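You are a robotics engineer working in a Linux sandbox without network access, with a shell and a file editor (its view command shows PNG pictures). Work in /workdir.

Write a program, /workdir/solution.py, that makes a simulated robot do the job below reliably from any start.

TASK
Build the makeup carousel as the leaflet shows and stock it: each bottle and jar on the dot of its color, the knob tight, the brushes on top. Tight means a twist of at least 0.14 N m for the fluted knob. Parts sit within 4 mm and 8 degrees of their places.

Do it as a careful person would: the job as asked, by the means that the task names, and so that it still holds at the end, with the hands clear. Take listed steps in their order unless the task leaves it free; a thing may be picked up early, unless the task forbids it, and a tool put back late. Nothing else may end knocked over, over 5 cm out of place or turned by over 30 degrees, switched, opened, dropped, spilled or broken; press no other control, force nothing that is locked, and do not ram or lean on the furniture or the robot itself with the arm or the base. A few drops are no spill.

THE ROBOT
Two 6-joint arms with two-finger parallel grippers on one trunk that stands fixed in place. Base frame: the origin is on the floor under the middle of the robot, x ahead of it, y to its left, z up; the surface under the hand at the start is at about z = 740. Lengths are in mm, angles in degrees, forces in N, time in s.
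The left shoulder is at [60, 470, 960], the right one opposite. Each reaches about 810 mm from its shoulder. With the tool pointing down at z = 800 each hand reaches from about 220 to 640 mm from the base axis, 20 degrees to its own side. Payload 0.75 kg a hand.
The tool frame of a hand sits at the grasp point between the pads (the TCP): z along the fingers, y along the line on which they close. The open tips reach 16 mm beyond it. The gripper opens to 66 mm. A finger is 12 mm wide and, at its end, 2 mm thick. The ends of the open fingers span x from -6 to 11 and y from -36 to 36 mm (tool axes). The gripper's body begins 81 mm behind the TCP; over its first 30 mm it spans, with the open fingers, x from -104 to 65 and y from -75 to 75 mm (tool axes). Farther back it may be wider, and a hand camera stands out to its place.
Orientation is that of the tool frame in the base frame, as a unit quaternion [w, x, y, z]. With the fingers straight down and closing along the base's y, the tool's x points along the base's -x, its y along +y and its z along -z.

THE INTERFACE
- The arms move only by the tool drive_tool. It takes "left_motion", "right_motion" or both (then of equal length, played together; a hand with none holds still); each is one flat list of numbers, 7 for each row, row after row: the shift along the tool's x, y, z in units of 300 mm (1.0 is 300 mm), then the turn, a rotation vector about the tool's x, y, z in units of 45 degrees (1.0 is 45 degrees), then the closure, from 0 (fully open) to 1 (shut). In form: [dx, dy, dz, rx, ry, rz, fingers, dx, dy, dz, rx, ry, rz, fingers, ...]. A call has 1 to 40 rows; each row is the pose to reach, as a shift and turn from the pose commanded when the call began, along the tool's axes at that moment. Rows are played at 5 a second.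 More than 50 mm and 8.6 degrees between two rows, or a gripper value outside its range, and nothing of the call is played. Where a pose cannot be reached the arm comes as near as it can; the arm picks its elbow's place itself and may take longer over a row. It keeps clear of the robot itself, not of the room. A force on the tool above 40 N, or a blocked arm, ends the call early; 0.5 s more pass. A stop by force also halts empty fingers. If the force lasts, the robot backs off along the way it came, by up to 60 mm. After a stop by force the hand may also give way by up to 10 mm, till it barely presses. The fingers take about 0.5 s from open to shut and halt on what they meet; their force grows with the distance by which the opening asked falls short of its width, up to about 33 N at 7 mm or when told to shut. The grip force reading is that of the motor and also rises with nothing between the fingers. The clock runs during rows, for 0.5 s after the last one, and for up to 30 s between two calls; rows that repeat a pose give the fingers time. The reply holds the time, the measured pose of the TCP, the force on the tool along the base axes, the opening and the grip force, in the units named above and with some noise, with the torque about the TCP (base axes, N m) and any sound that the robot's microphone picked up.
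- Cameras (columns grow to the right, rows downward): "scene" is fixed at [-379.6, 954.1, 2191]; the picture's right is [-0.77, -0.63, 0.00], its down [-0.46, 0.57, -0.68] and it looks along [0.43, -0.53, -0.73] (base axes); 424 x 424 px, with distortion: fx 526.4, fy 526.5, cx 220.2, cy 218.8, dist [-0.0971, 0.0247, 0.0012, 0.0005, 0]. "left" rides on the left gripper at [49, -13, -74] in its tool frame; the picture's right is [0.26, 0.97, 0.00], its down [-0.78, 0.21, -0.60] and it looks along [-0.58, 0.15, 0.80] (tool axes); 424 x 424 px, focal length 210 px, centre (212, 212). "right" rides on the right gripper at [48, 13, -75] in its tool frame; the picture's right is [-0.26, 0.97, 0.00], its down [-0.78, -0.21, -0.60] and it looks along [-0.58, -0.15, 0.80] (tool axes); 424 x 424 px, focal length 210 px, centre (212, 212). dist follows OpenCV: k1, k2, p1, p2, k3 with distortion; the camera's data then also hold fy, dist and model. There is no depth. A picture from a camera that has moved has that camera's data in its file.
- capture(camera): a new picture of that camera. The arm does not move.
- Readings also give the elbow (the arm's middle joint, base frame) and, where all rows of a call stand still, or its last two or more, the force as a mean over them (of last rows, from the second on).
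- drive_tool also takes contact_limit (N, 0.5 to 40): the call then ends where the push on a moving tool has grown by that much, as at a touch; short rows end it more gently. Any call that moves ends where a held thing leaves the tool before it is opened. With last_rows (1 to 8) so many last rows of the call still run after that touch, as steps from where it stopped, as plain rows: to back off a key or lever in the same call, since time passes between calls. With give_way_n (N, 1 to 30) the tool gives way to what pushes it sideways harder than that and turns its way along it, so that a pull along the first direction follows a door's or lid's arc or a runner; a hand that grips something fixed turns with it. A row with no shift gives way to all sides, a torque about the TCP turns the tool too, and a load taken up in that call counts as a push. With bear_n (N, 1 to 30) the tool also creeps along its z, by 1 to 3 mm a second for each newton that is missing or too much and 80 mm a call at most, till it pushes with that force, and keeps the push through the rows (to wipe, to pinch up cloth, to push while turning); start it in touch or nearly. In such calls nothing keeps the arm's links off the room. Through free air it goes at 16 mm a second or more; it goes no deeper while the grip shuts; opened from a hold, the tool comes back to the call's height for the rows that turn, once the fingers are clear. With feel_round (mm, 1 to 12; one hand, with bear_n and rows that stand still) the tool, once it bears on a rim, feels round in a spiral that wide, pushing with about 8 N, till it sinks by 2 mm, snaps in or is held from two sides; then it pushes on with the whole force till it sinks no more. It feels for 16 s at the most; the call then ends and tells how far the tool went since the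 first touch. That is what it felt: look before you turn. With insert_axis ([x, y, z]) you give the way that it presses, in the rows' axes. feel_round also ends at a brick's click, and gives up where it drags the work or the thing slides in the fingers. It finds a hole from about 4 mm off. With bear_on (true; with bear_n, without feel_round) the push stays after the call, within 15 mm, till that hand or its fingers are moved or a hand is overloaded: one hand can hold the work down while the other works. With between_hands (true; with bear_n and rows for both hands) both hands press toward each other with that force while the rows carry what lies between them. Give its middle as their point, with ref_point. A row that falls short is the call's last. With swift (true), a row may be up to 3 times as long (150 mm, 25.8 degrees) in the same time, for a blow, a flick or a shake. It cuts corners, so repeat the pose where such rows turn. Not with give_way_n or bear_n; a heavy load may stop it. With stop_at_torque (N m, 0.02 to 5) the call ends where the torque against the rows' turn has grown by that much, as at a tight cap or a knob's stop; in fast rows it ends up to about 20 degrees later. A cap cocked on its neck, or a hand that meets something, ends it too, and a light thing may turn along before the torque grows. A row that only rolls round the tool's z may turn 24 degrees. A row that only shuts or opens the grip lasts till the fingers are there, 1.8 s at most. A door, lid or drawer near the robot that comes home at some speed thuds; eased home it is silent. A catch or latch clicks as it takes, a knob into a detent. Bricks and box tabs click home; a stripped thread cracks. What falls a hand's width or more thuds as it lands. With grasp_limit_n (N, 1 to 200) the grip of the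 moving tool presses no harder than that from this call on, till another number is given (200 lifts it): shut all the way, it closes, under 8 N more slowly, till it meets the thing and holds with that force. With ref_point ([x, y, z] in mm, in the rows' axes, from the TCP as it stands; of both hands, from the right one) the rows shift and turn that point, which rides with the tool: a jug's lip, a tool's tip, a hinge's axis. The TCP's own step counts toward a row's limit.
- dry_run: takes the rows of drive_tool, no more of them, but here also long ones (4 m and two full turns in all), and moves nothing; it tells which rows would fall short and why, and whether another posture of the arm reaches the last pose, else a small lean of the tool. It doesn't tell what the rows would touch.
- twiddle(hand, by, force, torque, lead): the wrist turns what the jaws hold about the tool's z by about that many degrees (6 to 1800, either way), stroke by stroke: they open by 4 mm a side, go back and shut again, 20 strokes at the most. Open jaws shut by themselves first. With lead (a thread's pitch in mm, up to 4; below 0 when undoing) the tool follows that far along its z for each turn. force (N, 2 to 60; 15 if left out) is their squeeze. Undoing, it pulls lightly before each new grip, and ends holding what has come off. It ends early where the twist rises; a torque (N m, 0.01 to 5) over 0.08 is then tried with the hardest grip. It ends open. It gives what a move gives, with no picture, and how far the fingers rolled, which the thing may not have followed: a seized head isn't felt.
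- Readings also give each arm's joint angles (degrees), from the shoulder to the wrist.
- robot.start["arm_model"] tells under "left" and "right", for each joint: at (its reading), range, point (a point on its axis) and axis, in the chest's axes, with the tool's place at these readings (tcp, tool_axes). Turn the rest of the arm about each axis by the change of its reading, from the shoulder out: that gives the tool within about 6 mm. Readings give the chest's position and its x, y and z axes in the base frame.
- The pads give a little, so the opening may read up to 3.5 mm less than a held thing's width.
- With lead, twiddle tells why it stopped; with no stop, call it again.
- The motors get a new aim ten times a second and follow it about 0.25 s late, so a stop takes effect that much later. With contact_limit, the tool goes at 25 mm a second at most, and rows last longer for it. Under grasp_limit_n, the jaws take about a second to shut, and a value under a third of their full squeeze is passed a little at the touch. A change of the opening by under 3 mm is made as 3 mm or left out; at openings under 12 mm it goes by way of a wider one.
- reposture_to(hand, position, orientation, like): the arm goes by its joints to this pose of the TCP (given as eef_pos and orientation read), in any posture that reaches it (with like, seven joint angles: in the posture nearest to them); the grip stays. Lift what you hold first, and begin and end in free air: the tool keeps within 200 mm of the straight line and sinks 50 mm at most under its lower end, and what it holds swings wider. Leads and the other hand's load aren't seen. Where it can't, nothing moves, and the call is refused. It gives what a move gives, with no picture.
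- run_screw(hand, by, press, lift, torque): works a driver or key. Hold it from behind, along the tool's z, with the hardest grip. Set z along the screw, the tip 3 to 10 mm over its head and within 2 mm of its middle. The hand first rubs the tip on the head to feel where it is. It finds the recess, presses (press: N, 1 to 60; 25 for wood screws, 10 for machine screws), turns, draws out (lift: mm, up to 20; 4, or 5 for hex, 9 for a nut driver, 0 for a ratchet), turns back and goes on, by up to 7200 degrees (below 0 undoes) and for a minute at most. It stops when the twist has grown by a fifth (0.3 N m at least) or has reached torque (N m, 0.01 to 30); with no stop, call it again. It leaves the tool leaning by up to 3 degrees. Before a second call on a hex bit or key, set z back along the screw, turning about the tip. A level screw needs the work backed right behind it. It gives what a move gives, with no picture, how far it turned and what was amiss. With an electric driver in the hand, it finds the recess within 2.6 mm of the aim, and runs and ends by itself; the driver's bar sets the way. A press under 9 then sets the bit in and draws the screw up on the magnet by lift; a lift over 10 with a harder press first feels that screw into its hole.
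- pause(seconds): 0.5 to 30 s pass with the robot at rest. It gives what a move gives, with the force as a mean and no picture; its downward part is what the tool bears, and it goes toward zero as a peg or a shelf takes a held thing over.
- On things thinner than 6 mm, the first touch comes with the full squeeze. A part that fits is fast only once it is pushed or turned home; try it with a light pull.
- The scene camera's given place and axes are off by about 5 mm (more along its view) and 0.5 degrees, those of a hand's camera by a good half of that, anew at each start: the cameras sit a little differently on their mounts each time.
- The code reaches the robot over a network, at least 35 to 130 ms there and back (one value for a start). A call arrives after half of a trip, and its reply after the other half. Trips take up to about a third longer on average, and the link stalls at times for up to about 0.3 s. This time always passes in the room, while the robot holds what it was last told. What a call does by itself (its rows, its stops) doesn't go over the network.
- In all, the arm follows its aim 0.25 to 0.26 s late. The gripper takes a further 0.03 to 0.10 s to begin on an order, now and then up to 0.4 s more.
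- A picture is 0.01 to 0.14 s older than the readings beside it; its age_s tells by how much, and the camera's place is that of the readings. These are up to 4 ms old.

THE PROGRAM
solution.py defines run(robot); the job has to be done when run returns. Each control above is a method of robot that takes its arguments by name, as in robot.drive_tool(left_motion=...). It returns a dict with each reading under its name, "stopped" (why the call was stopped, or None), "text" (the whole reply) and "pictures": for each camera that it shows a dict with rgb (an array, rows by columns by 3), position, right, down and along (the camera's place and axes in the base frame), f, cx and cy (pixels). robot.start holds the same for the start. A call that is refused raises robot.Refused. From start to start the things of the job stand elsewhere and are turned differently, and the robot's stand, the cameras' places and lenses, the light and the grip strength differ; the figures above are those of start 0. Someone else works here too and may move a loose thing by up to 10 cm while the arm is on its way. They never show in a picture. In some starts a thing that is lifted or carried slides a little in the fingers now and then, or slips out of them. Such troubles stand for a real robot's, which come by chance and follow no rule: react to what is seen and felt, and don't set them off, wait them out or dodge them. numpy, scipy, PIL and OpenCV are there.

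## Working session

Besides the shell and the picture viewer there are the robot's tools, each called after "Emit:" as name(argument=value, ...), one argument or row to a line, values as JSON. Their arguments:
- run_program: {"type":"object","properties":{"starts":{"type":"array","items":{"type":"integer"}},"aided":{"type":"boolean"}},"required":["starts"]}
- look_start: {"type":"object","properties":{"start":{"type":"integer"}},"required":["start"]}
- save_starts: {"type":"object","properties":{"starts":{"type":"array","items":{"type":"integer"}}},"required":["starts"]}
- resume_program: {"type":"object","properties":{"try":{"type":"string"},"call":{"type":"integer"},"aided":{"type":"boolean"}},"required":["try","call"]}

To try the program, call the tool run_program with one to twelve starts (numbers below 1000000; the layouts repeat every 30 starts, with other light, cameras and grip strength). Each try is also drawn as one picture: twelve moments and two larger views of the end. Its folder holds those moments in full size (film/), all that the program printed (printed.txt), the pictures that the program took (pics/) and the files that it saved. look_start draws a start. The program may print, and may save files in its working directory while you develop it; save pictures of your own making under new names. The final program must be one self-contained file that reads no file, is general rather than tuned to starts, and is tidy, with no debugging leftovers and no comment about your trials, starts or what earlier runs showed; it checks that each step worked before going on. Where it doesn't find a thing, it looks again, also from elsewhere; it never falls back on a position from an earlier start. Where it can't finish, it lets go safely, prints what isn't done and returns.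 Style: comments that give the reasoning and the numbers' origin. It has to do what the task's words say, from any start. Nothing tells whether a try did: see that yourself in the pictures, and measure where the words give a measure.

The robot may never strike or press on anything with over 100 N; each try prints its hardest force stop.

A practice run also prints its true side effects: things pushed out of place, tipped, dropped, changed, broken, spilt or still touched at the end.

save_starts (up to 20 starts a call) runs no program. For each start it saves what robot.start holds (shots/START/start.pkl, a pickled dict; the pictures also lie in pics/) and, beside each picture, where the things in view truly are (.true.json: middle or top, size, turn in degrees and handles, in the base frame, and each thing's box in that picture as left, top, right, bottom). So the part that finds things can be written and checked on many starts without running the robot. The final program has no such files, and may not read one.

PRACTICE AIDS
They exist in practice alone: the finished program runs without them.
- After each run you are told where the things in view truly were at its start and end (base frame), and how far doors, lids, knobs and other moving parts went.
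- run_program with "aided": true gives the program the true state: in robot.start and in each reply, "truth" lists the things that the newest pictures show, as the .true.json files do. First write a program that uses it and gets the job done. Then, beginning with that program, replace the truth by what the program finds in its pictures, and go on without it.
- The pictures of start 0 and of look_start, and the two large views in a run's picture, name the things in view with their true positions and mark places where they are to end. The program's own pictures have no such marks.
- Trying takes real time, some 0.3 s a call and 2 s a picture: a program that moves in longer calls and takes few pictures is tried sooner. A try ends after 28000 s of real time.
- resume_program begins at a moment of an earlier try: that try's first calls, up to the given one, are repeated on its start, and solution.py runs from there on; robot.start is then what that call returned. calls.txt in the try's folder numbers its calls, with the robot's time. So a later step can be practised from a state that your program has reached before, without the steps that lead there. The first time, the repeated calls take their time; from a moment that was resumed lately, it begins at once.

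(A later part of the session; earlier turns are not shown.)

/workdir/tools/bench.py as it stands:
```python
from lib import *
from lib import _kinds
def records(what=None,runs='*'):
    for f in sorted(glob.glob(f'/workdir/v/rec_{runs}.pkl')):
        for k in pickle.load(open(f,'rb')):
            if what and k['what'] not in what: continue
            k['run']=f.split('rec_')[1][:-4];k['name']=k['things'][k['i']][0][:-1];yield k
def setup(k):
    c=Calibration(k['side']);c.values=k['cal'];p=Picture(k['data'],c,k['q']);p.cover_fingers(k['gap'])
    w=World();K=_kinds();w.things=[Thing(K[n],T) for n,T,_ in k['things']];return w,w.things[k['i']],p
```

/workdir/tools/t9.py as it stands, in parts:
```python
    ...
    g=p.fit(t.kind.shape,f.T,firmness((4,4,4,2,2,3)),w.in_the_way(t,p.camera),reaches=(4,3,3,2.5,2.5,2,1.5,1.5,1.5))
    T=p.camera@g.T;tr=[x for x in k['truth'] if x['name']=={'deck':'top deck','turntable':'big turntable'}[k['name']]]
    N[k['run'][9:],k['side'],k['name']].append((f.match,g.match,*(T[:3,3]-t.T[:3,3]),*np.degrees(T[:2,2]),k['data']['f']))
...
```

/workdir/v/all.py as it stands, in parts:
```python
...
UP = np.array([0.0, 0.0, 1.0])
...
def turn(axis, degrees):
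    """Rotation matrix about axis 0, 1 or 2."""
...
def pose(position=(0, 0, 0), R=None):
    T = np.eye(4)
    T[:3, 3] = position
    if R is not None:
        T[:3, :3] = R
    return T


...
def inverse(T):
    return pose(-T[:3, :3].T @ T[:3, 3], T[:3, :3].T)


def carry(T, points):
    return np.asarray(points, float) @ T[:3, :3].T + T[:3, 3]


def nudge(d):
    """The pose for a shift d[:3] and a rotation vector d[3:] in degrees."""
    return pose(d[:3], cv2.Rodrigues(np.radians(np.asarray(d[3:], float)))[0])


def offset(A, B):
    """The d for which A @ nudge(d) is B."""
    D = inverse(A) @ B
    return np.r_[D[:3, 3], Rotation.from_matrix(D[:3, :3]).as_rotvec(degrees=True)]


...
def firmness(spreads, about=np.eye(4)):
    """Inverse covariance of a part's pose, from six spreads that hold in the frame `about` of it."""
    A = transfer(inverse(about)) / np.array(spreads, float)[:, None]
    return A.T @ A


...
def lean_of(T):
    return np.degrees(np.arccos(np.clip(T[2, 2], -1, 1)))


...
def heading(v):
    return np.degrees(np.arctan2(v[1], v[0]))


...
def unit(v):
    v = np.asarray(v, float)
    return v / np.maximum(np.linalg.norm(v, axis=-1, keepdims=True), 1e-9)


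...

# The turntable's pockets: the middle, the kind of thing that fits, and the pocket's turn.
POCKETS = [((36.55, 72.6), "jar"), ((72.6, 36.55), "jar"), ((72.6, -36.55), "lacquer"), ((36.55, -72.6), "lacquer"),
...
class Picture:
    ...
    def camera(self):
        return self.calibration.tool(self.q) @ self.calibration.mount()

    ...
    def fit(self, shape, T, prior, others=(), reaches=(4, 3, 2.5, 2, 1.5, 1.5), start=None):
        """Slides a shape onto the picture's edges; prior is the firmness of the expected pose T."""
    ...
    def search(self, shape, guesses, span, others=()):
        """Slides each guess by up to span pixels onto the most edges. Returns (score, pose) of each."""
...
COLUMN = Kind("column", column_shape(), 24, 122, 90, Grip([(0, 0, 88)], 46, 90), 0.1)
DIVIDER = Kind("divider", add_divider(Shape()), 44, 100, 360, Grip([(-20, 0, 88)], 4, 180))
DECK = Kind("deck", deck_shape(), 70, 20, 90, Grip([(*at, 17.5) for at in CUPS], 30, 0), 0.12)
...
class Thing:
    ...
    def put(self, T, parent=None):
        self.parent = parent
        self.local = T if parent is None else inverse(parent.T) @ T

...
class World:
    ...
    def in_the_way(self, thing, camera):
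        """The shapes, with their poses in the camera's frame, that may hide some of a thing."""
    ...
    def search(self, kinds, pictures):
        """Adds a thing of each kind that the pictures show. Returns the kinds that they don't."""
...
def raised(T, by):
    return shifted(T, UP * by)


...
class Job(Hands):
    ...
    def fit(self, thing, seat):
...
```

```bash
cd /workdir/tools; export OMP_NUM_THREADS=1; cat > c8.py <<'E'
from bench import *
DZ={'2':2.8,'0':-.8,'4':-.9,'8':-.4,'12':-1,'24':-.1,'26':-.6}
for k in records(['spot']):
    if k['name']!='turntable' or k['span']!=2: continue
    w,t,p=setup(k);held=[x for x,(_,_,h) in zip(w.things,k['things']) if h][0]
    if held.kind in (COLUMN,DECK): continue
    dz=DZ[k['run'][9:]]*(k['side']=='right');t.put(raised(t.T,dz))
    lead=carry(held.T,(-44,0,0) if held.kind is DIVIDER else (0,0,0));way=unit(carry(inverse(t.T),lead)*(1,1,0))
    pivot=pose(way*26,turn(2,heading(way)));o=w.in_the_way(t,p.camera);E=inverse(p.camera)@t.T
    fits=[]
    for r in (0,2.5,5):
        T=E@pivot@nudge((0,0,0,0,r,0))@inverse(pivot);(_,S),=p.search(t.kind.shape,[T],2,o)
        fits.append(p.fit(t.kind.shape,T,firmness((2,2,.3,.5,2,4),pivot),o,start=S))
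    f=max(fits,key=evidence);G=p.camera@f.T
    tr=[x for x in k['truth'] if x['name']=='big turntable']
    if held.kind is DIVIDER and not (tr and tr[0]['tilt']): continue
    print(k['run'][9:],k['call'],held.name[-6:],'%.2f'%f.match,offset(t.T@pivot,G@pivot).round(1),'true',tr and tr[0]['tilt'],'h %.1f rel %.1f'%(lead[2]-771,carry(inverse(G),lead+UP*dz)[2]-5),'lean %.1f'%lean_of(held.T))
E
time python3 c8.py
```

```text
0 218 ow jar 0.93 [-0.2  0.   0.3 -0.4  1.9  1.2] true 2 h 7.4 rel 9.0 lean 0.6
0 222 ow jar 0.94 [ 0.1 -0.1  0.3 -0.2  0.1 -0.1] true 0 h 4.7 rel 4.5 lean 1.1
0 249 al jar 0.63 [-0.2  1.1  0.4 -0.5 -0.8  0.2] true 0 h 5.3 rel 4.1 lean 0.4
0 273 acquer 0.82 [-0.2 -0.1 -0.2 -0.6 -0.2  0.5] true 0 h 4.2 rel 4.2 lean 0.2
0 293 acquer 0.80 [ 0.  -0.1  0.1 -0.5 -0.5 -0.2] true 1 h 5.0 rel 4.5 lean 0.2
0 314 erfume 0.90 [ 0.1 -0.3 -0.1  0.2 -0.3 -0.2] true 0 h 4.3 rel 4.2 lean 1.5
0 339 dation 0.81 [-0.3  0.2  0.  -0.   0.2  0.2] true 0 h 3.7 rel 3.8 lean 0.6
0 364 dation 0.73 [-0.3 -0.  -0.1  0.2  2.  -0.3] true 2 h 11.4 rel 13.3 lean 0.8
0 367 dation 0.74 [-0.2 -0.1 -0.2  0.2  0.2 -0.1] true 0 h 5.0 rel 5.5 lean 0.4
12 266 ow jar 0.89 [ 0.4  0.   0.8 -0.1  0.3 -0. ] true 0 h 2.6 rel 2.0 lean 0.5
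12 289 al jar 0.90 [ 0.5 -0.6  0.2 -0.1  0.3 -0.4] true 0 h 3.1 rel 3.2 lean 0.2
12 313 acquer 0.87 [ 0.5  0.2 -0.1 -0.4  0.1 -0.4] true 0 h 3.4 rel 3.6 lean 0.2
12 335 acquer 0.80 [ 0.4  0.1 -0.  -0.5 -0.3  0.1] true 0 h 3.5 rel 3.2 lean 1.0
12 359 erfume 0.79 [ 0.3 -0.1  0.2 -0.2 -0.4 -0.2] true 0 h 4.2 rel 3.7 lean 0.8
12 382 dation 0.79 [-0.3 -0.5 -0.1  0.3 -0.  -0.9] true 0 h 2.9 rel 3.0 lean 1.4
12 404 dation 0.79 [-0.7 -0.1  0.7  0.9  2.3 -0.5] true 2 h 7.9 rel 9.5 lean 0.8
12 408 dation 0.80 [-0.2 -0.2 -0.   0.4  1.2 -1. ] true 1 h 8.3 rel 9.4 lean 0.3
12 412 dation 0.80 [-1.   0.   0.   0.5  1.6 -0.4] true 2 h 7.7 rel 9.3 lean 0.5
12 418 dation 0.81 [-1.   0.2  0.2  1.   2.7 -0.4] true 3 h 6.4 rel 8.9 lean 0.7
2 221 ow jar 0.94 [-1.8  0.3 -0.1  0.2  3.7  1.2] true 4 h 12.6 rel 16.6 lean 0.6
2 225 ow jar 0.94 [-1.7  0.4 -0.   0.5  3.9  1.6] true 4 h 12.4 rel 16.6 lean 0.9
2 231 ow jar 0.95 [-1.7  0.8 -0.   0.8  3.7  1.9] true 4 h 12.8 rel 16.7 lean 1.0
2 235 ow jar 0.95 [-1.8  1.2  0.1  0.9  3.7  2.1] true 4 h 12.9 rel 16.7 lean 1.0
2 239 ow jar 0.94 [-1.5  1.1 -0.1  0.2  3.7  2.4] true 4 h 10.8 rel 14.6 lean 0.5
2 242 ow jar 0.95 [-1.4  1.3  0.1  0.8  3.6  2.5] true 4 h 13.1 rel 16.8 lean 1.1
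2 247 ow jar 0.45 [-1.4 -2.7 -0.   1.3  4.1  1.4] true 4 h 10.2 rel 14.1 lean 0.4
2 253 ow jar 0.94 [-0.4 -0.7  0.8  0.1  0.6 -0.3] true 1 h 3.9 rel 3.7 lean 0.4
2 279 al jar 0.84 [-0.   0.2 -0.2  0.   0.4  1. ] true 0 h 5.0 rel 5.5 lean 0.3
2 302 acquer 0.79 [ 1.  -0.2 -0.6  0.   0.2  1. ] true 0 h 4.2 rel 5.0 lean 1.1
2 325 acquer 0.81 [-1.4 -0.4 -0.2  0.   0.7 -1.2] true 0 h 3.4 rel 4.2 lean 0.3
2 348 erfume 0.76 [ 0.3  0.4 -0.5 -0.2 -0.2 -0. ] true 0 h 3.5 rel 3.8 lean 0.9
2 378 dation 0.79 [-1.2 -0.5 -0.1  0.  -0.2  0.5] true 0 h 3.5 rel 3.4 lean 0.7
2 405 dation 0.79 [-0.1  0.2 -0.1  0.3 -0.  -0.6] true 0 h 3.1 rel 3.2 lean 0.9
24 216 ow jar 0.91 [-0.8  0.2 -0.2  0.4  0.   0.2] true 0 h 4.3 rel 4.4 lean 0.3
24 247 al jar 0.86 [ 0.   0.1  0.2 -0.2  0.2  0. ] true 0 h 3.8 rel 3.8 lean 0.4
24 273 acquer 0.81 [ 0.1 -0.9  1.  -0.3  0.5  0.1] true 0 h 3.6 rel 3.0 lean 0.1
24 299 acquer 0.91 [-0.2  0.2 -0.1 -0.3  0.5 -0.6] true 0 h 4.1 rel 4.7 lean 0.4
24 328 erfume 0.76 [-0.7 -0.7  0.1  0.5 -0.7  0.8] true 0 h 5.5 rel 4.8 lean 0.9
24 351 dation 0.87 [ 0.1 -0.  -0.2  0.4 -0.3 -0.1] true 0 h 3.2 rel 3.1 lean 1.0
24 377 dation 0.83 [-0.1  0.1 -0.1  0.1  1.1 -0. ] true 0 h 12.8 rel 13.9 lean 2.2
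24 382 dation 0.81 [-0.1 -0.3 -0.  -0.2  2.5 -0.1] true 2 h 11.0 rel 13.5 lean 0.3
24 388 dation 0.83 [ 0.2 -0.1 -0.1 -0.2  2.5  0.5] true 2 h 10.8 rel 13.3 lean 0.8
24 394 dation 0.83 [ 0.1 -0.2 -0.1  0.   2.3  0.8] true 2 h 11.0 rel 13.4 lean 1.0
24 399 dation 0.81 [ 0.3  0.1 -0.  -0.   2.6  0.5] true 2 h 9.8 rel 12.3 lean 0.2
24 405 dation 0.86 [ 0.1  0.3 -0.  -0.   2.3  0.1] true 2 h 11.2 rel 13.6 lean 0.8
24 409 dation 0.85 [ 0.6  0.1 -0.  -0.   0.8 -0.4] true 0 h 12.4 rel 13.3 lean 0.6
24 414 dation 0.86 [ 0.3 -0.1 -0.1  0.1  1.2 -0. ] true 0 h 12.4 rel 13.6 lean 0.9
24 418 dation 0.88 [ 0.2 -0.3 -0.1  0.1  0.8  0.2] true 0 h 12.8 rel 13.7 lean 0.8
24 424 dation 0.77 [ 0.2 -0.3 -0.1  0.1  0.4 -0. ] true 0 h 6.8 rel 7.3 lean 1.6
24 430 dation 0.83 [ 0.4  0.3 -0.1  0.1  1.3 -0.9] true 1 h 11.4 rel 12.8 lean 1.4
24 436 dation 0.82 [ 1.9 -0.6 -0.1  0.1  0.9  0.1] true 0 h 13.1 rel 14.0 lean 1.9
24 442 dation 0.80 [ 0.6 -0.7 -0.1  0.   0.3 -0.2] true 0 h 6.9 rel 7.3 lean 0.6
24 445 dation 0.92 [-0.2  0.  -0.1  0.1  1.5 -0.5] true 1 h 12.2 rel 13.9 lean 2.1
24 451 dation 0.81 [ 1.9 -0.5 -0.1  0.2  0.5  1.2] true 0 h 9.4 rel 9.9 lean 0.9
24 454 dation 0.90 [-0.5  0.3 -0.   0.1  3.  -0.3] true 3 h 10.2 rel 13.2 lean 0.6
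24 459 dation 0.89 [ 0.2 -0.2 -0.1  0.1  1.4 -0.3] true 1 h 13.6 rel 15.1 lean 0.6
24 464 dation 0.82 [ 1.9 -0.8 -0.1  0.   0.4 -0.3] true 0 h 8.9 rel 9.3 lean 1.8
24 469 dation 0.88 [ 0.6 -0.  -0.   0.1  1.3 -0.4] true 1 h 11.3 rel 12.6 lean 0.9
24 473 dation 0.84 [ 1.  -0.4 -0.   0.   0.5  0.6] true 0 h 9.1 rel 9.7 lean 1.8
24 479 dation 0.76 [ 0.1 -0.8 -0.   0.1  0.2 -1.2] true 0 h 4.8 rel 5.1 lean 0.7
26 228 ow jar 0.92 [-0.7  0.4  0.2 -0.5  3.3  0.2] true 3 h 7.3 rel 10.4 lean 0.5
26 234 ow jar 0.92 [ 0.5  0.7  0.2 -0.4  0.1  0.2] true 0 h 5.0 rel 4.9 lean 0.2
26 281 al jar 0.75 [ 0.2  0.2  0.2 -0.2 -0.2  0.5] true 0 h 0.5 rel 0.2 lean 18.8
26 303 acquer 0.77 [-0.2 -0.2 -0.2 -0.2 -0.4 -0. ] true 0 h 4.2 rel 4.0 lean 0.4
26 328 acquer 0.84 [ 0.1  0.4  0.  -0.5  0.  -0.1] true 1 h 5.8 rel 5.8 lean 2.7
26 354 erfume 0.83 [-0.2 -0.  -0.5  0.3 -0.1 -0.5] true 0 h 5.0 rel 5.4 lean 1.5
26 378 dation 0.84 [-0.1 -0.1 -0.3 -0.2  0.4 -0.3] true 0 h 3.0 rel 3.7 lean 0.3
26 400 dation 0.73 [ 0.1 -0.5 -0.3  0.2  0.4 -0.4] true 0 h 3.0 rel 3.7 lean 0.4
4 197 ow jar 0.93 [ 0.3  0.5 -0.2  0.4 -0.   0.5] true 0 h 3.2 rel 3.3 lean 0.2
4 223 al jar 0.81 [-0.   0.  -0.2 -0.1 -0.1 -0.1] true 0 h 4.8 rel 4.9 lean 0.2
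4 248 acquer 0.85 [-0.4 -0.2 -0.2  0.1  0.3 -0.3] true 0 h 3.8 rel 4.3 lean 1.5
4 274 acquer 0.90 [-1.1  0.3 -0.1 -0.3  0.5 -0.2] true 0 h 2.3 rel 2.8 lean 0.5
4 294 erfume 0.84 [-0.5 -0.5  0.1 -0.2  0.  -0.2] true 0 h 1.9 rel 1.8 lean 1.0
4 317 dation 0.78 [-0.2  0.2 -0.2  0.5  1.2  1.1] true 2 h 7.7 rel 9.0 lean 0.3
4 323 dation 0.78 [-0.5  0.8  0.   0.4  1.3  1. ] true 2 h 8.0 rel 9.2 lean 0.5
4 329 dation 0.82 [ 0.3 -0.6  0.   0.2 -0.3 -0.7] true 0 h 3.5 rel 3.2 lean 0.7
4 355 dation 0.59 [ 0.1  0.9  0.1 -0.1 -0.3  0.8] true 0 h 2.9 rel 2.5 lean 0.3
8 265 ow jar 0.95 [-0.8  0.3  0.2 -0.3  3.4  0.6] true 3 h 7.4 rel 10.6 lean 0.6
8 271 ow jar 0.95 [-0.8  0.2  0.  -0.6  3.5  0.8] true 3 h 7.7 rel 11.1 lean 0.2
8 277 ow jar 0.94 [-0.1  0.7  0.2 -0.4  0.2  0.6] true 0 h 5.5 rel 5.5 lean 0.2
8 301 al jar 0.84 [ 0.1  0.1  0.2 -0.3 -0.1  0.9] true 0 h 5.4 rel 5.1 lean 1.0
8 338 acquer 0.84 [-0.2 -0.2  0.3 -0.3 -0.2 -0. ] true 0 h 4.8 rel 4.3 lean 0.1
8 364 acquer 0.80 [ 0.   0.4 -0.2 -0.5  0.3 -0.1] true 0 h 3.6 rel 4.1 lean 0.1
8 389 erfume 0.84 [ 0.4  0.7 -0.6  0.4  0.   0.4] true 0 h 4.1 rel 4.7 lean 1.0
8 419 dation 0.82 [ 0.1 -0.3 -0.2 -0.1  0.3  0. ] true 0 h 4.5 rel 5.1 lean 0.7
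8 442 dation 0.77 [-0.1  0.4 -0.3  0.2  0.5  0.3] true 0 h 2.8 rel 3.6 lean 0.5
real	0m10.280s
user	0m9.951s
sys	0m0.313s
```

```bash
cd /workdir/runs; for n in 0 8 26; do echo == $n; grep -E "after|MARK" 031_start$n/log.txt | awk '/after/{a=$0} /MARK/{if(a)print $3,$4,substr(a,index(a,"[")); a=""}' | sed 's/  */ /g' | cut -c1-75 | paste - - ; grep " knob " 031_start$n/log.txt | grep -v -E "spot|plan|MARK" | awk '{printf "%s/%s ",$3,$4}'; echo; done; grep -E "twist|fine" 031_start8/log.txt | tail -32 | awk '{printf "%s:%s/%s ",$3,$4,$5}'; echo;  grep -E "twist|fine" 031_start0/log.txt | tail -32 | awk '{printf "%s:%s/%s ",$3,$4,$5}'
```

```text
== 0
glide ring1 [-0.09 0.45 -1.25 0.24 0.3 0.08] 0.96 0.53	turntable1 1145 [-3.06 -0.32 -1.63 -0.13 0.51 -0.48] 0.91 0.48
yellow jar1 [ 0.22 -0.63 -0.08 0.01 -0.34 -0. ] 0.83 0.55	teal jar1 [ 0.18 0.6 0.06 0.05 -0.29 -0.01] 0.78 0.55
purple lacquer1 [ 0.69 -0.3 -2.14 -0.14 0.92 0. ] 0.93 0.68	red lacquer1 [ 0.13 -0.44 -2.49 0.1 0.66 0. ] 0.93 0.67
perfume1 1910 [-1.08 -0.67 -2.65 0.02 0.68 0.9 ] 0.95 0.6	tan foundation1 [ 0.04 0.71 -2.19 0.55 -0.29 -0.37] 0.9 0.6
brown foundation1 [-0.29 -1.81 -2.14 0.24 -0.16 -2.24] 0.82 0.65	column1 2096 [ 0.31 0.17 -0.47 -0.24 -0.26 -0.25] 0.85 0.45
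divider1 2627 [ 0.03 -0.23 -3.12 0.3 0.02 -0.32] 0.97 0.16	divider2 2724 [ 0.1 -0.59 -1.13 -0.31 0.11 0.17] 0.82 0.22
divider3 2824 [-0.04 0.53 -4.44 -0.15 -0.27 -0.62] 0.95 0.32	divider4 2920 [-0. -0.44 -0.99 0.28 0. -0.18] 0.9 0.25
deck1 3007 [ 0.27 0.09 -1.02 -0.21 0.15 0.92] 0.66 0.44	knob1 3073 [-0.19 0.41 -0.23 -0. -0.14 0.01] 0.93 0.5
brush1 4336 [-0.69 -1.62 -3.76 0.52 -0.42 0. ] 0.77 0.67	brush2 4406 [-0.46 1.67 -4.54 -0.68 -0.28 -0.05] 0.75 0.66
brush3 4468 [-0.17 1.62 -3.01 0.17 0.06 -0.06] 0.78 0.66	brush4 4564 [-0.09 -0.28 -3.49 -0.41 -0.01 0.02] 0.65 0.62
knob/right 6.1/0.89 4.1/0.93 3.3/0.9 2.2/0.95 1.0/0.94 0.1/0.88 -0.7/0.9 -1.9/0.93 -2.4/0.92 
== 8
glide ring1 [ 0.92 -0.01 -2.41 0.05 -0.05 -0.1 ] 0.88 0.5	turntable1 1242 [ 0.33 0.74 -0.95 0.14 0.13 0.35] 0.94 0.4
yellow jar1 [ 0.37 -0.17 -0.08 0.08 -0.23 0. ] 0.87 0.56	teal jar1 [-0.07 -0.63 -0.05 -0.22 0.01 -0. ] 0.83 0.56
purple lacquer1 [-0.22 -0.43 -2.38 -0.01 0.33 -0. ] 0.95 0.66	red lacquer1 [ 1.26 -0.03 -0.81 0.12 1.04 0.04] 0.8 0.68
perfume1 2024 [ 0.41 -0.2 -2.65 0.02 -0.92 -0.51] 0.9 0.62	tan foundation1 [-0.33 -0.57 -2.48 -0.32 0.26 -0.31] 0.89 0.61
brown foundation1 [ 1.18 0.4 -1.51 0.02 0.54 -1.91] 0.83 0.61	column1 2685 [-1.19 1.44 -0.52 0.03 0.05 -0.28] 0.73 0.32
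divider1 2796 [ 0.24 0.06 -0.42 -0.22 -0.01 -0.27] 0.98 0.31	divider2 2958 [ 0.04 -0.36 -3.67 -0.33 0.1 -0. ] 0.94 0.22
divider3 3050 [-0.05 0.57 -3.92 -0.07 -0.24 -0.23] 0.88 0.33	divider4 3167 [ 0.04 -1. -1.66 0.71 0.14 -1.71] 0.9 0.3
deck1 3230 [-0.53 0.66 -1.49 0.11 0.25 2.04] 0.76 0.58	knob1 3293 [ 0.49 0.23 -1.01 -0.01 -0.12 -0. ] 0.79 0.56
brush1 4771 [-0.9 -1.74 -3.48 0.39 -0.16 0.01] 0.77 0.67	brush2 4831 [ 0.42 1.12 -3.13 -0.56 -0.49 0.01] 0.7 0.65
brush3 4881 [ 0.5 0.28 -3.7 0.53 0.52 -0.02] 0.75 0.65	brush4 4967 [-0.01 -0.79 -3.14 -0.04 0.08 0.02] 0.51 0.61
knob/right 6.0/0.89 5.1/0.86 3.2/0.88 2.5/0.95 1.2/0.91 0.2/0.87 -0.7/0.89 -1.7/0.86 -1.9/0.86 
== 26
glide ring1 [-0.56 -0.33 -1.31 0.36 0.26 0.04] 0.93 0.53	turntable1 1162 [ 0.66 0.08 -0.29 0.12 0.07 -0.23] 0.94 0.4
yellow jar1 [ 0.18 -0.32 -0.03 0.01 -0.32 0. ] 0.83 0.56	teal jar1 [-0.93 -0.3 -1.74 0.21 -0.6 -0. ] 0.48 0.28
purple lacquer1 [ 0.71 -0.24 -2.03 -0.35 1.24 0.01] 0.93 0.67	red lacquer1 [ 0.26 -0.45 -0.5 0.63 -0.21 0.04] 0.97 0.67
perfume1 1936 [ 1.39 0.89 -2.43 0.07 -0.77 -0.61] 0.84 0.6	tan foundation1 [-0.45 1.03 -2.12 0.16 -0.21 -0.34] 0.87 0.59
brown foundation1 [ 0.17 0.46 -2.13 -0.45 -0.34 -0.07] 0.84 0.61	column1 2065 [-0.34 -0.4 0.09 -0.09 -0.06 -0.1 ] 0.81 0.35
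divider1 2662 [ 0.28 0.13 -3.29 -0.2 0.55 -0.62] 0.8 0.16	divider2 2763 [-0.04 -0.2 -2.08 0.46 -0.1 -0.34] 0.94 0.24
divider3 2865 [ 0.16 -0.09 -2.95 0.23 0.3 -0.11] 0.98 0.15	divider4 2972 [ 0.04 -0.4 -4.22 0.25 0.07 0.75] 0.33 0.24
deck1 3045 [-0.46 0.36 -0.84 0.12 0.53 0.87] 0.81 0.52	knob1 3103 [ 0.47 -0.12 -0.99 -0.15 0.14 0.01] 0.9 0.5
brush1 4006 [-1.21 -0.92 -2.7 -0.07 -0.08 -0.02] 0.8 0.67	brush2 4062 [-0.69 0.37 -2.95 -0. -0.42 -0.01] 0.75 0.65
brush3 4120 [ 0.91 0.66 -2.83 -0.03 0.76 -0.02] 0.77 0.64	brush4 4180 [ 1.06 -0.43 -2.56 0.04 0.08 -0.02] 0.69 0.59
5.6/0.9 4.1/0.8 2.9/0.82 2.3/0.86 1.2/0.86 -0.2/0.89 -0.2/0.9 -1.7/0.91 -1.6/0.86 
-6:0.07/0.04 -2:0.06/0.02 2:0.08/0.06 62:0.09/0.08 122:0.09/0.07 150:0.09/0.07 -90:0.03/0.05 -30:0.05/0.05 30:0.07/0.06 90:0.07/0.02 150:0.1/0.08 154:0.07/0.05 158:0.09/0.07 162:0.03/0.05 -90:0.05/0.07 -30:0.03/0.04 30:0.02/0.06 90:0.07/0.08 150:0.03/0.02 -90:0.07/0.04 -30:0.1/0.04 30:0.03/0.07 90:0.05/0.02 150:0.09/0.06 -90:0.05/0.04 -30:0.05/0.05 30:0.09/0.06 90:0.05/0.09 150:0.07/0.04 -90:0.17/0.18 -86:0.28/0.26 -82:0.3/0.29 
-30:0.05/0.04 30:0.05/0.07 90:0.1/0.07 94:0.07/0.05 98:0.05/0.04 102:0.1/0.1 106:0.03/0.05 110:0.05/0.03 114:0.05/0.07 150:0.03/0.02 -90:0.03/0.03 -30:0.09/0.04 30:0.03/0.1 90:0.05/0.06 150:0.05/0.04 -90:0.03/0.02 -30:0.01/0.06 30:0.03/0.07 90:0.03/0.02 150:0.02/-0.01 -90:0.06/0.02 -30:0.01/0.1 30:0.06/0.04 90:0.09/0.04 150:0.11/0.08 154:0.02/0.03 158:0.04/0.02 162:0.04/-0.03 -90:0.13/0.12 -86:0.18/0.16 -82:0.25/0.24 -78:0.24/0.3 
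```

```bash
cd /workdir/runs; grep -h -A40 "plan divider" 031_start8/log.txt | sed -n 1,34p | cut -c1-130; grep -h -A14 "plan deck" 031_start8/log.txt 031_start0/log.txt| cut -c1-130;  grep -h -A12 "plan knob" 031_start8/log.txt | cut -c1-130
```

```text
471 plan divider right 2.5 20
477 spot rack [ 0.38 -0.29  0.02  0.04] 0.9 0.46
479 spot rack [-0.28  0.08  0.02 -0.02] 0.87 0.45
485 grip 2.7 [-0.02  0.64  0.49 -0.25  0.35  0.09]
488 held [ 0.14 -0.38  0.05 -0.24 -0.94 -0.15] 0.85 0.51
488 spot turntable [ 0.12  0.5  -0.06  0.32] 0.7 0.25
493 held [-0.09 -0.01  0.08 -0.04 -0.03 -0.02] 0.84 0.51
493 spot turntable [ 0.09 -0.27 -0.11 -0.  ] 0.75 0.24
493 peck [ 2.02 -0.58 91.11 -0.4  -0.22  0.07] [-7.4, -10.9, -3.4]
494 lowered 73 [ 0.12  1.25 74.56  0.26  0.07  0.11] [10.1, 16.0, 0.6]
495 lowered 57 [ 2.54 -0.72 56.39 -0.31 -0.19  0.11] [-1.3, -3.1, 2.0]
496 lowered 38 [ 1.3   0.4  39.92 -0.07 -0.03  0.02] [1.5, 2.3, 4.5]
497 lowered 22 [ 1.93  0.9  24.07  0.13 -0.15  0.09] [1.2, 1.5, 4.5]
498 lowered 6 [ 2.31  0.91  7.62  0.02 -0.15 -0.06] [1.6, 2.2, 3.6]
499 lowered -2 [ 2.17  0.21 -0.6   0.12 -0.17 -0.16] [0.6, 2.9, 3.5]
502 spot turntable [-0.12  0.16 -0.19  0.24] 0.72 0.22
502 after [ 0.24  0.06 -0.42 -0.22 -0.01 -0.27] 0.98 0.31
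502 MARK divider1 2796
502 plan divider right 2.4 20
505 spot rack [0.13 0.85 0.08 0.01] 0.9 0.53
507 spot rack [-0.28  0.14  0.07  0.  ] 0.71 0.35
513 grip 2.7 [ 0.02  0.35  0.46 -0.2   0.5   0.  ]
516 held [-1.31 -0.28 -0.08 -0.15  0.36  0.12] 0.88 0.51
516 spot turntable [ 0.25 -0.8  -0.02 -0.41] 0.69 0.19
522 held [-0.47 -0.07 -0.03 -0.06  0.65 -0.03] 0.86 0.51
522 spot turntable [ 0.74  0.39 -0.08  0.37] 0.65 0.18
522 peck [-0.91  1.1  93.01  0.01  0.74 -0.46] [-2.7, -2.7, 1.1]
523 lowered 75 [-0.99  1.34 74.96 -0.14  0.42  0.13] [1.5, 2.8, 4.7]
524 lowered 57 [-1.15  0.88 57.55 -0.17  0.31 -0.02] [2.3, 2.7, 2.4]
525 lowered 40 [-1.21  0.51 38.93 -0.14  0.4  -0.11] [2.1, 3.2, 4.4]
526 lowered 21 [-0.68  1.09 21.06 -0.1   0.23  0.04] [0.7, 0.5, 3.4]
527 lowered 3 [-0.    1.04  4.56 -0.04 -0.03 -0.15] [1.5, 4.2, 3.9]
528 lowered -2 [ 1.67  0.61  2.32 -0.07 -0.42 -0.28] [1.9, 3.0, 8.3]
530 lowered -3 [ 2.41  0.09  1.72 -0.36 -0.4   0.19] [3.9, 4.5, 8.7]
599 plan deck right 0.3 20
602 spot deck [ 0.07  0.03  0.16 -0.44] 0.74 0.83
604 spot deck [-0.07  0.18  0.37 -1.85] 0.73 0.65
609 grip 30.4 [ 0.66 -0.11 -0.58  0.43  0.5   0.29]
612 held [ 0.07  0.33 -0.25 -0.72 -0.91 -1.31] 0.79 0.45
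612 spot turntable [0.48 0.61 0.23 0.1 ] 0.72 0.15
616 held [ 0.04  0.12 -0.21 -0.02  0.08  0.17] 0.78 0.45
616 spot turntable [-0.27 -0.42 -0.1  -1.91] 0.68 0.13
616 peck [ 0.58 -0.91  0.17 -0.13  0.02  1.94] [1.1, 1.2, 2.7]
617 lowered -2 [ 0.11  0.08 -1.65 -0.05  0.39  0.54] [12.1, 11.3, -2.3]
620 spot turntable [-0.55  0.04 -0.04 -2.11] 0.66 0.14
620 after [-0.53  0.66 -1.49  0.11  0.25  2.04] 0.76 0.58
620 MARK deck1 3230
620 plan knob right 0.1 10
625 spot knob [ 0.49  0.23  0.01 -0.  ] 0.95 0.56
--
513 plan deck right 0.0 0
516 spot deck [-0.31 -0.7   0.15 -2.74] 0.75 0.59
518 spot deck [-0.08  0.03  0.17  2.63] 0.71 0.45
526 grip 30.5 [-0.74  0.45  1.03 -0.06 -0.73 -0.08]
530 held [ 0.12 -0.2   0.23  0.44  1.24  0.03] 0.68 0.32
530 slid? [ 0.05 -0.2   0.43  0.52  1.57  0.12] 0.69 0.32
530 spot turntable [ 0. -0.  0. -0.] 0.0 0.0
533 held [-0.07 -0.05  0.16  0.11  0.34  0.21] 0.65 0.32
533 slid? [-1.33 -0.06  1.16 -0.52  1.5  -0.55] 0.68 0.32
533 spot turntable [ 1.14 -7.4   0.   -0.  ] 1.0 0.01
533 peck [-7.94 -2.46 -0.61 -0.79  0.13 -0.23] [-0.9, -1.9, 2.4]
534 lowered -2 [-3.55 -2.52  0.35 -0.25  0.54 -0.14] [8.6, 13.5, -1.0]
537 spot turntable [-2.26  6.73 -0.   -2.6 ] 0.8 0.04
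537 after [ 0.27  0.09 -1.02 -0.21  0.15  0.92] 0.66 0.44
537 MARK deck1 3007
620 plan knob right 0.1 10
625 spot knob [ 0.49  0.23  0.01 -0.  ] 0.95 0.56
627 spot knob [ 0.18  0.06  0.04 -0.01] 0.86 0.57
631 grip 28.5 [ 0.34 -0.23 -0.12 -0.07  0.18 -0.13]
634 held [-0.28  0.04 -0.03  0.09 -0.15 -0.15] 0.91 0.45
634 spot deck [ 0.08 -0.06 -0.17  2.85] 0.72 0.47
638 held [ 0.06  0.05 -0.1  -0.03  0.11  0.04] 0.87 0.44
638 spot deck [ 0.24 -0.13 -0.12  0.34] 0.64 0.46
638 peck [-0.43  0.67  1.82 -0.19  0.12 -0.34] [2.1, 2.5, 2.8]
639 lowered -2 [ 0.51  0.75 -0.91 -0.04 -0.28  0.05] [9.0, 13.3, -0.7]
642 spot deck [ 0.64 -0.21 -0.16 -1.1 ] 0.7 0.58
642 after [ 0.49  0.23 -1.01 -0.01 -0.12 -0.  ] 0.79 0.56
642 MARK knob1 3293
```

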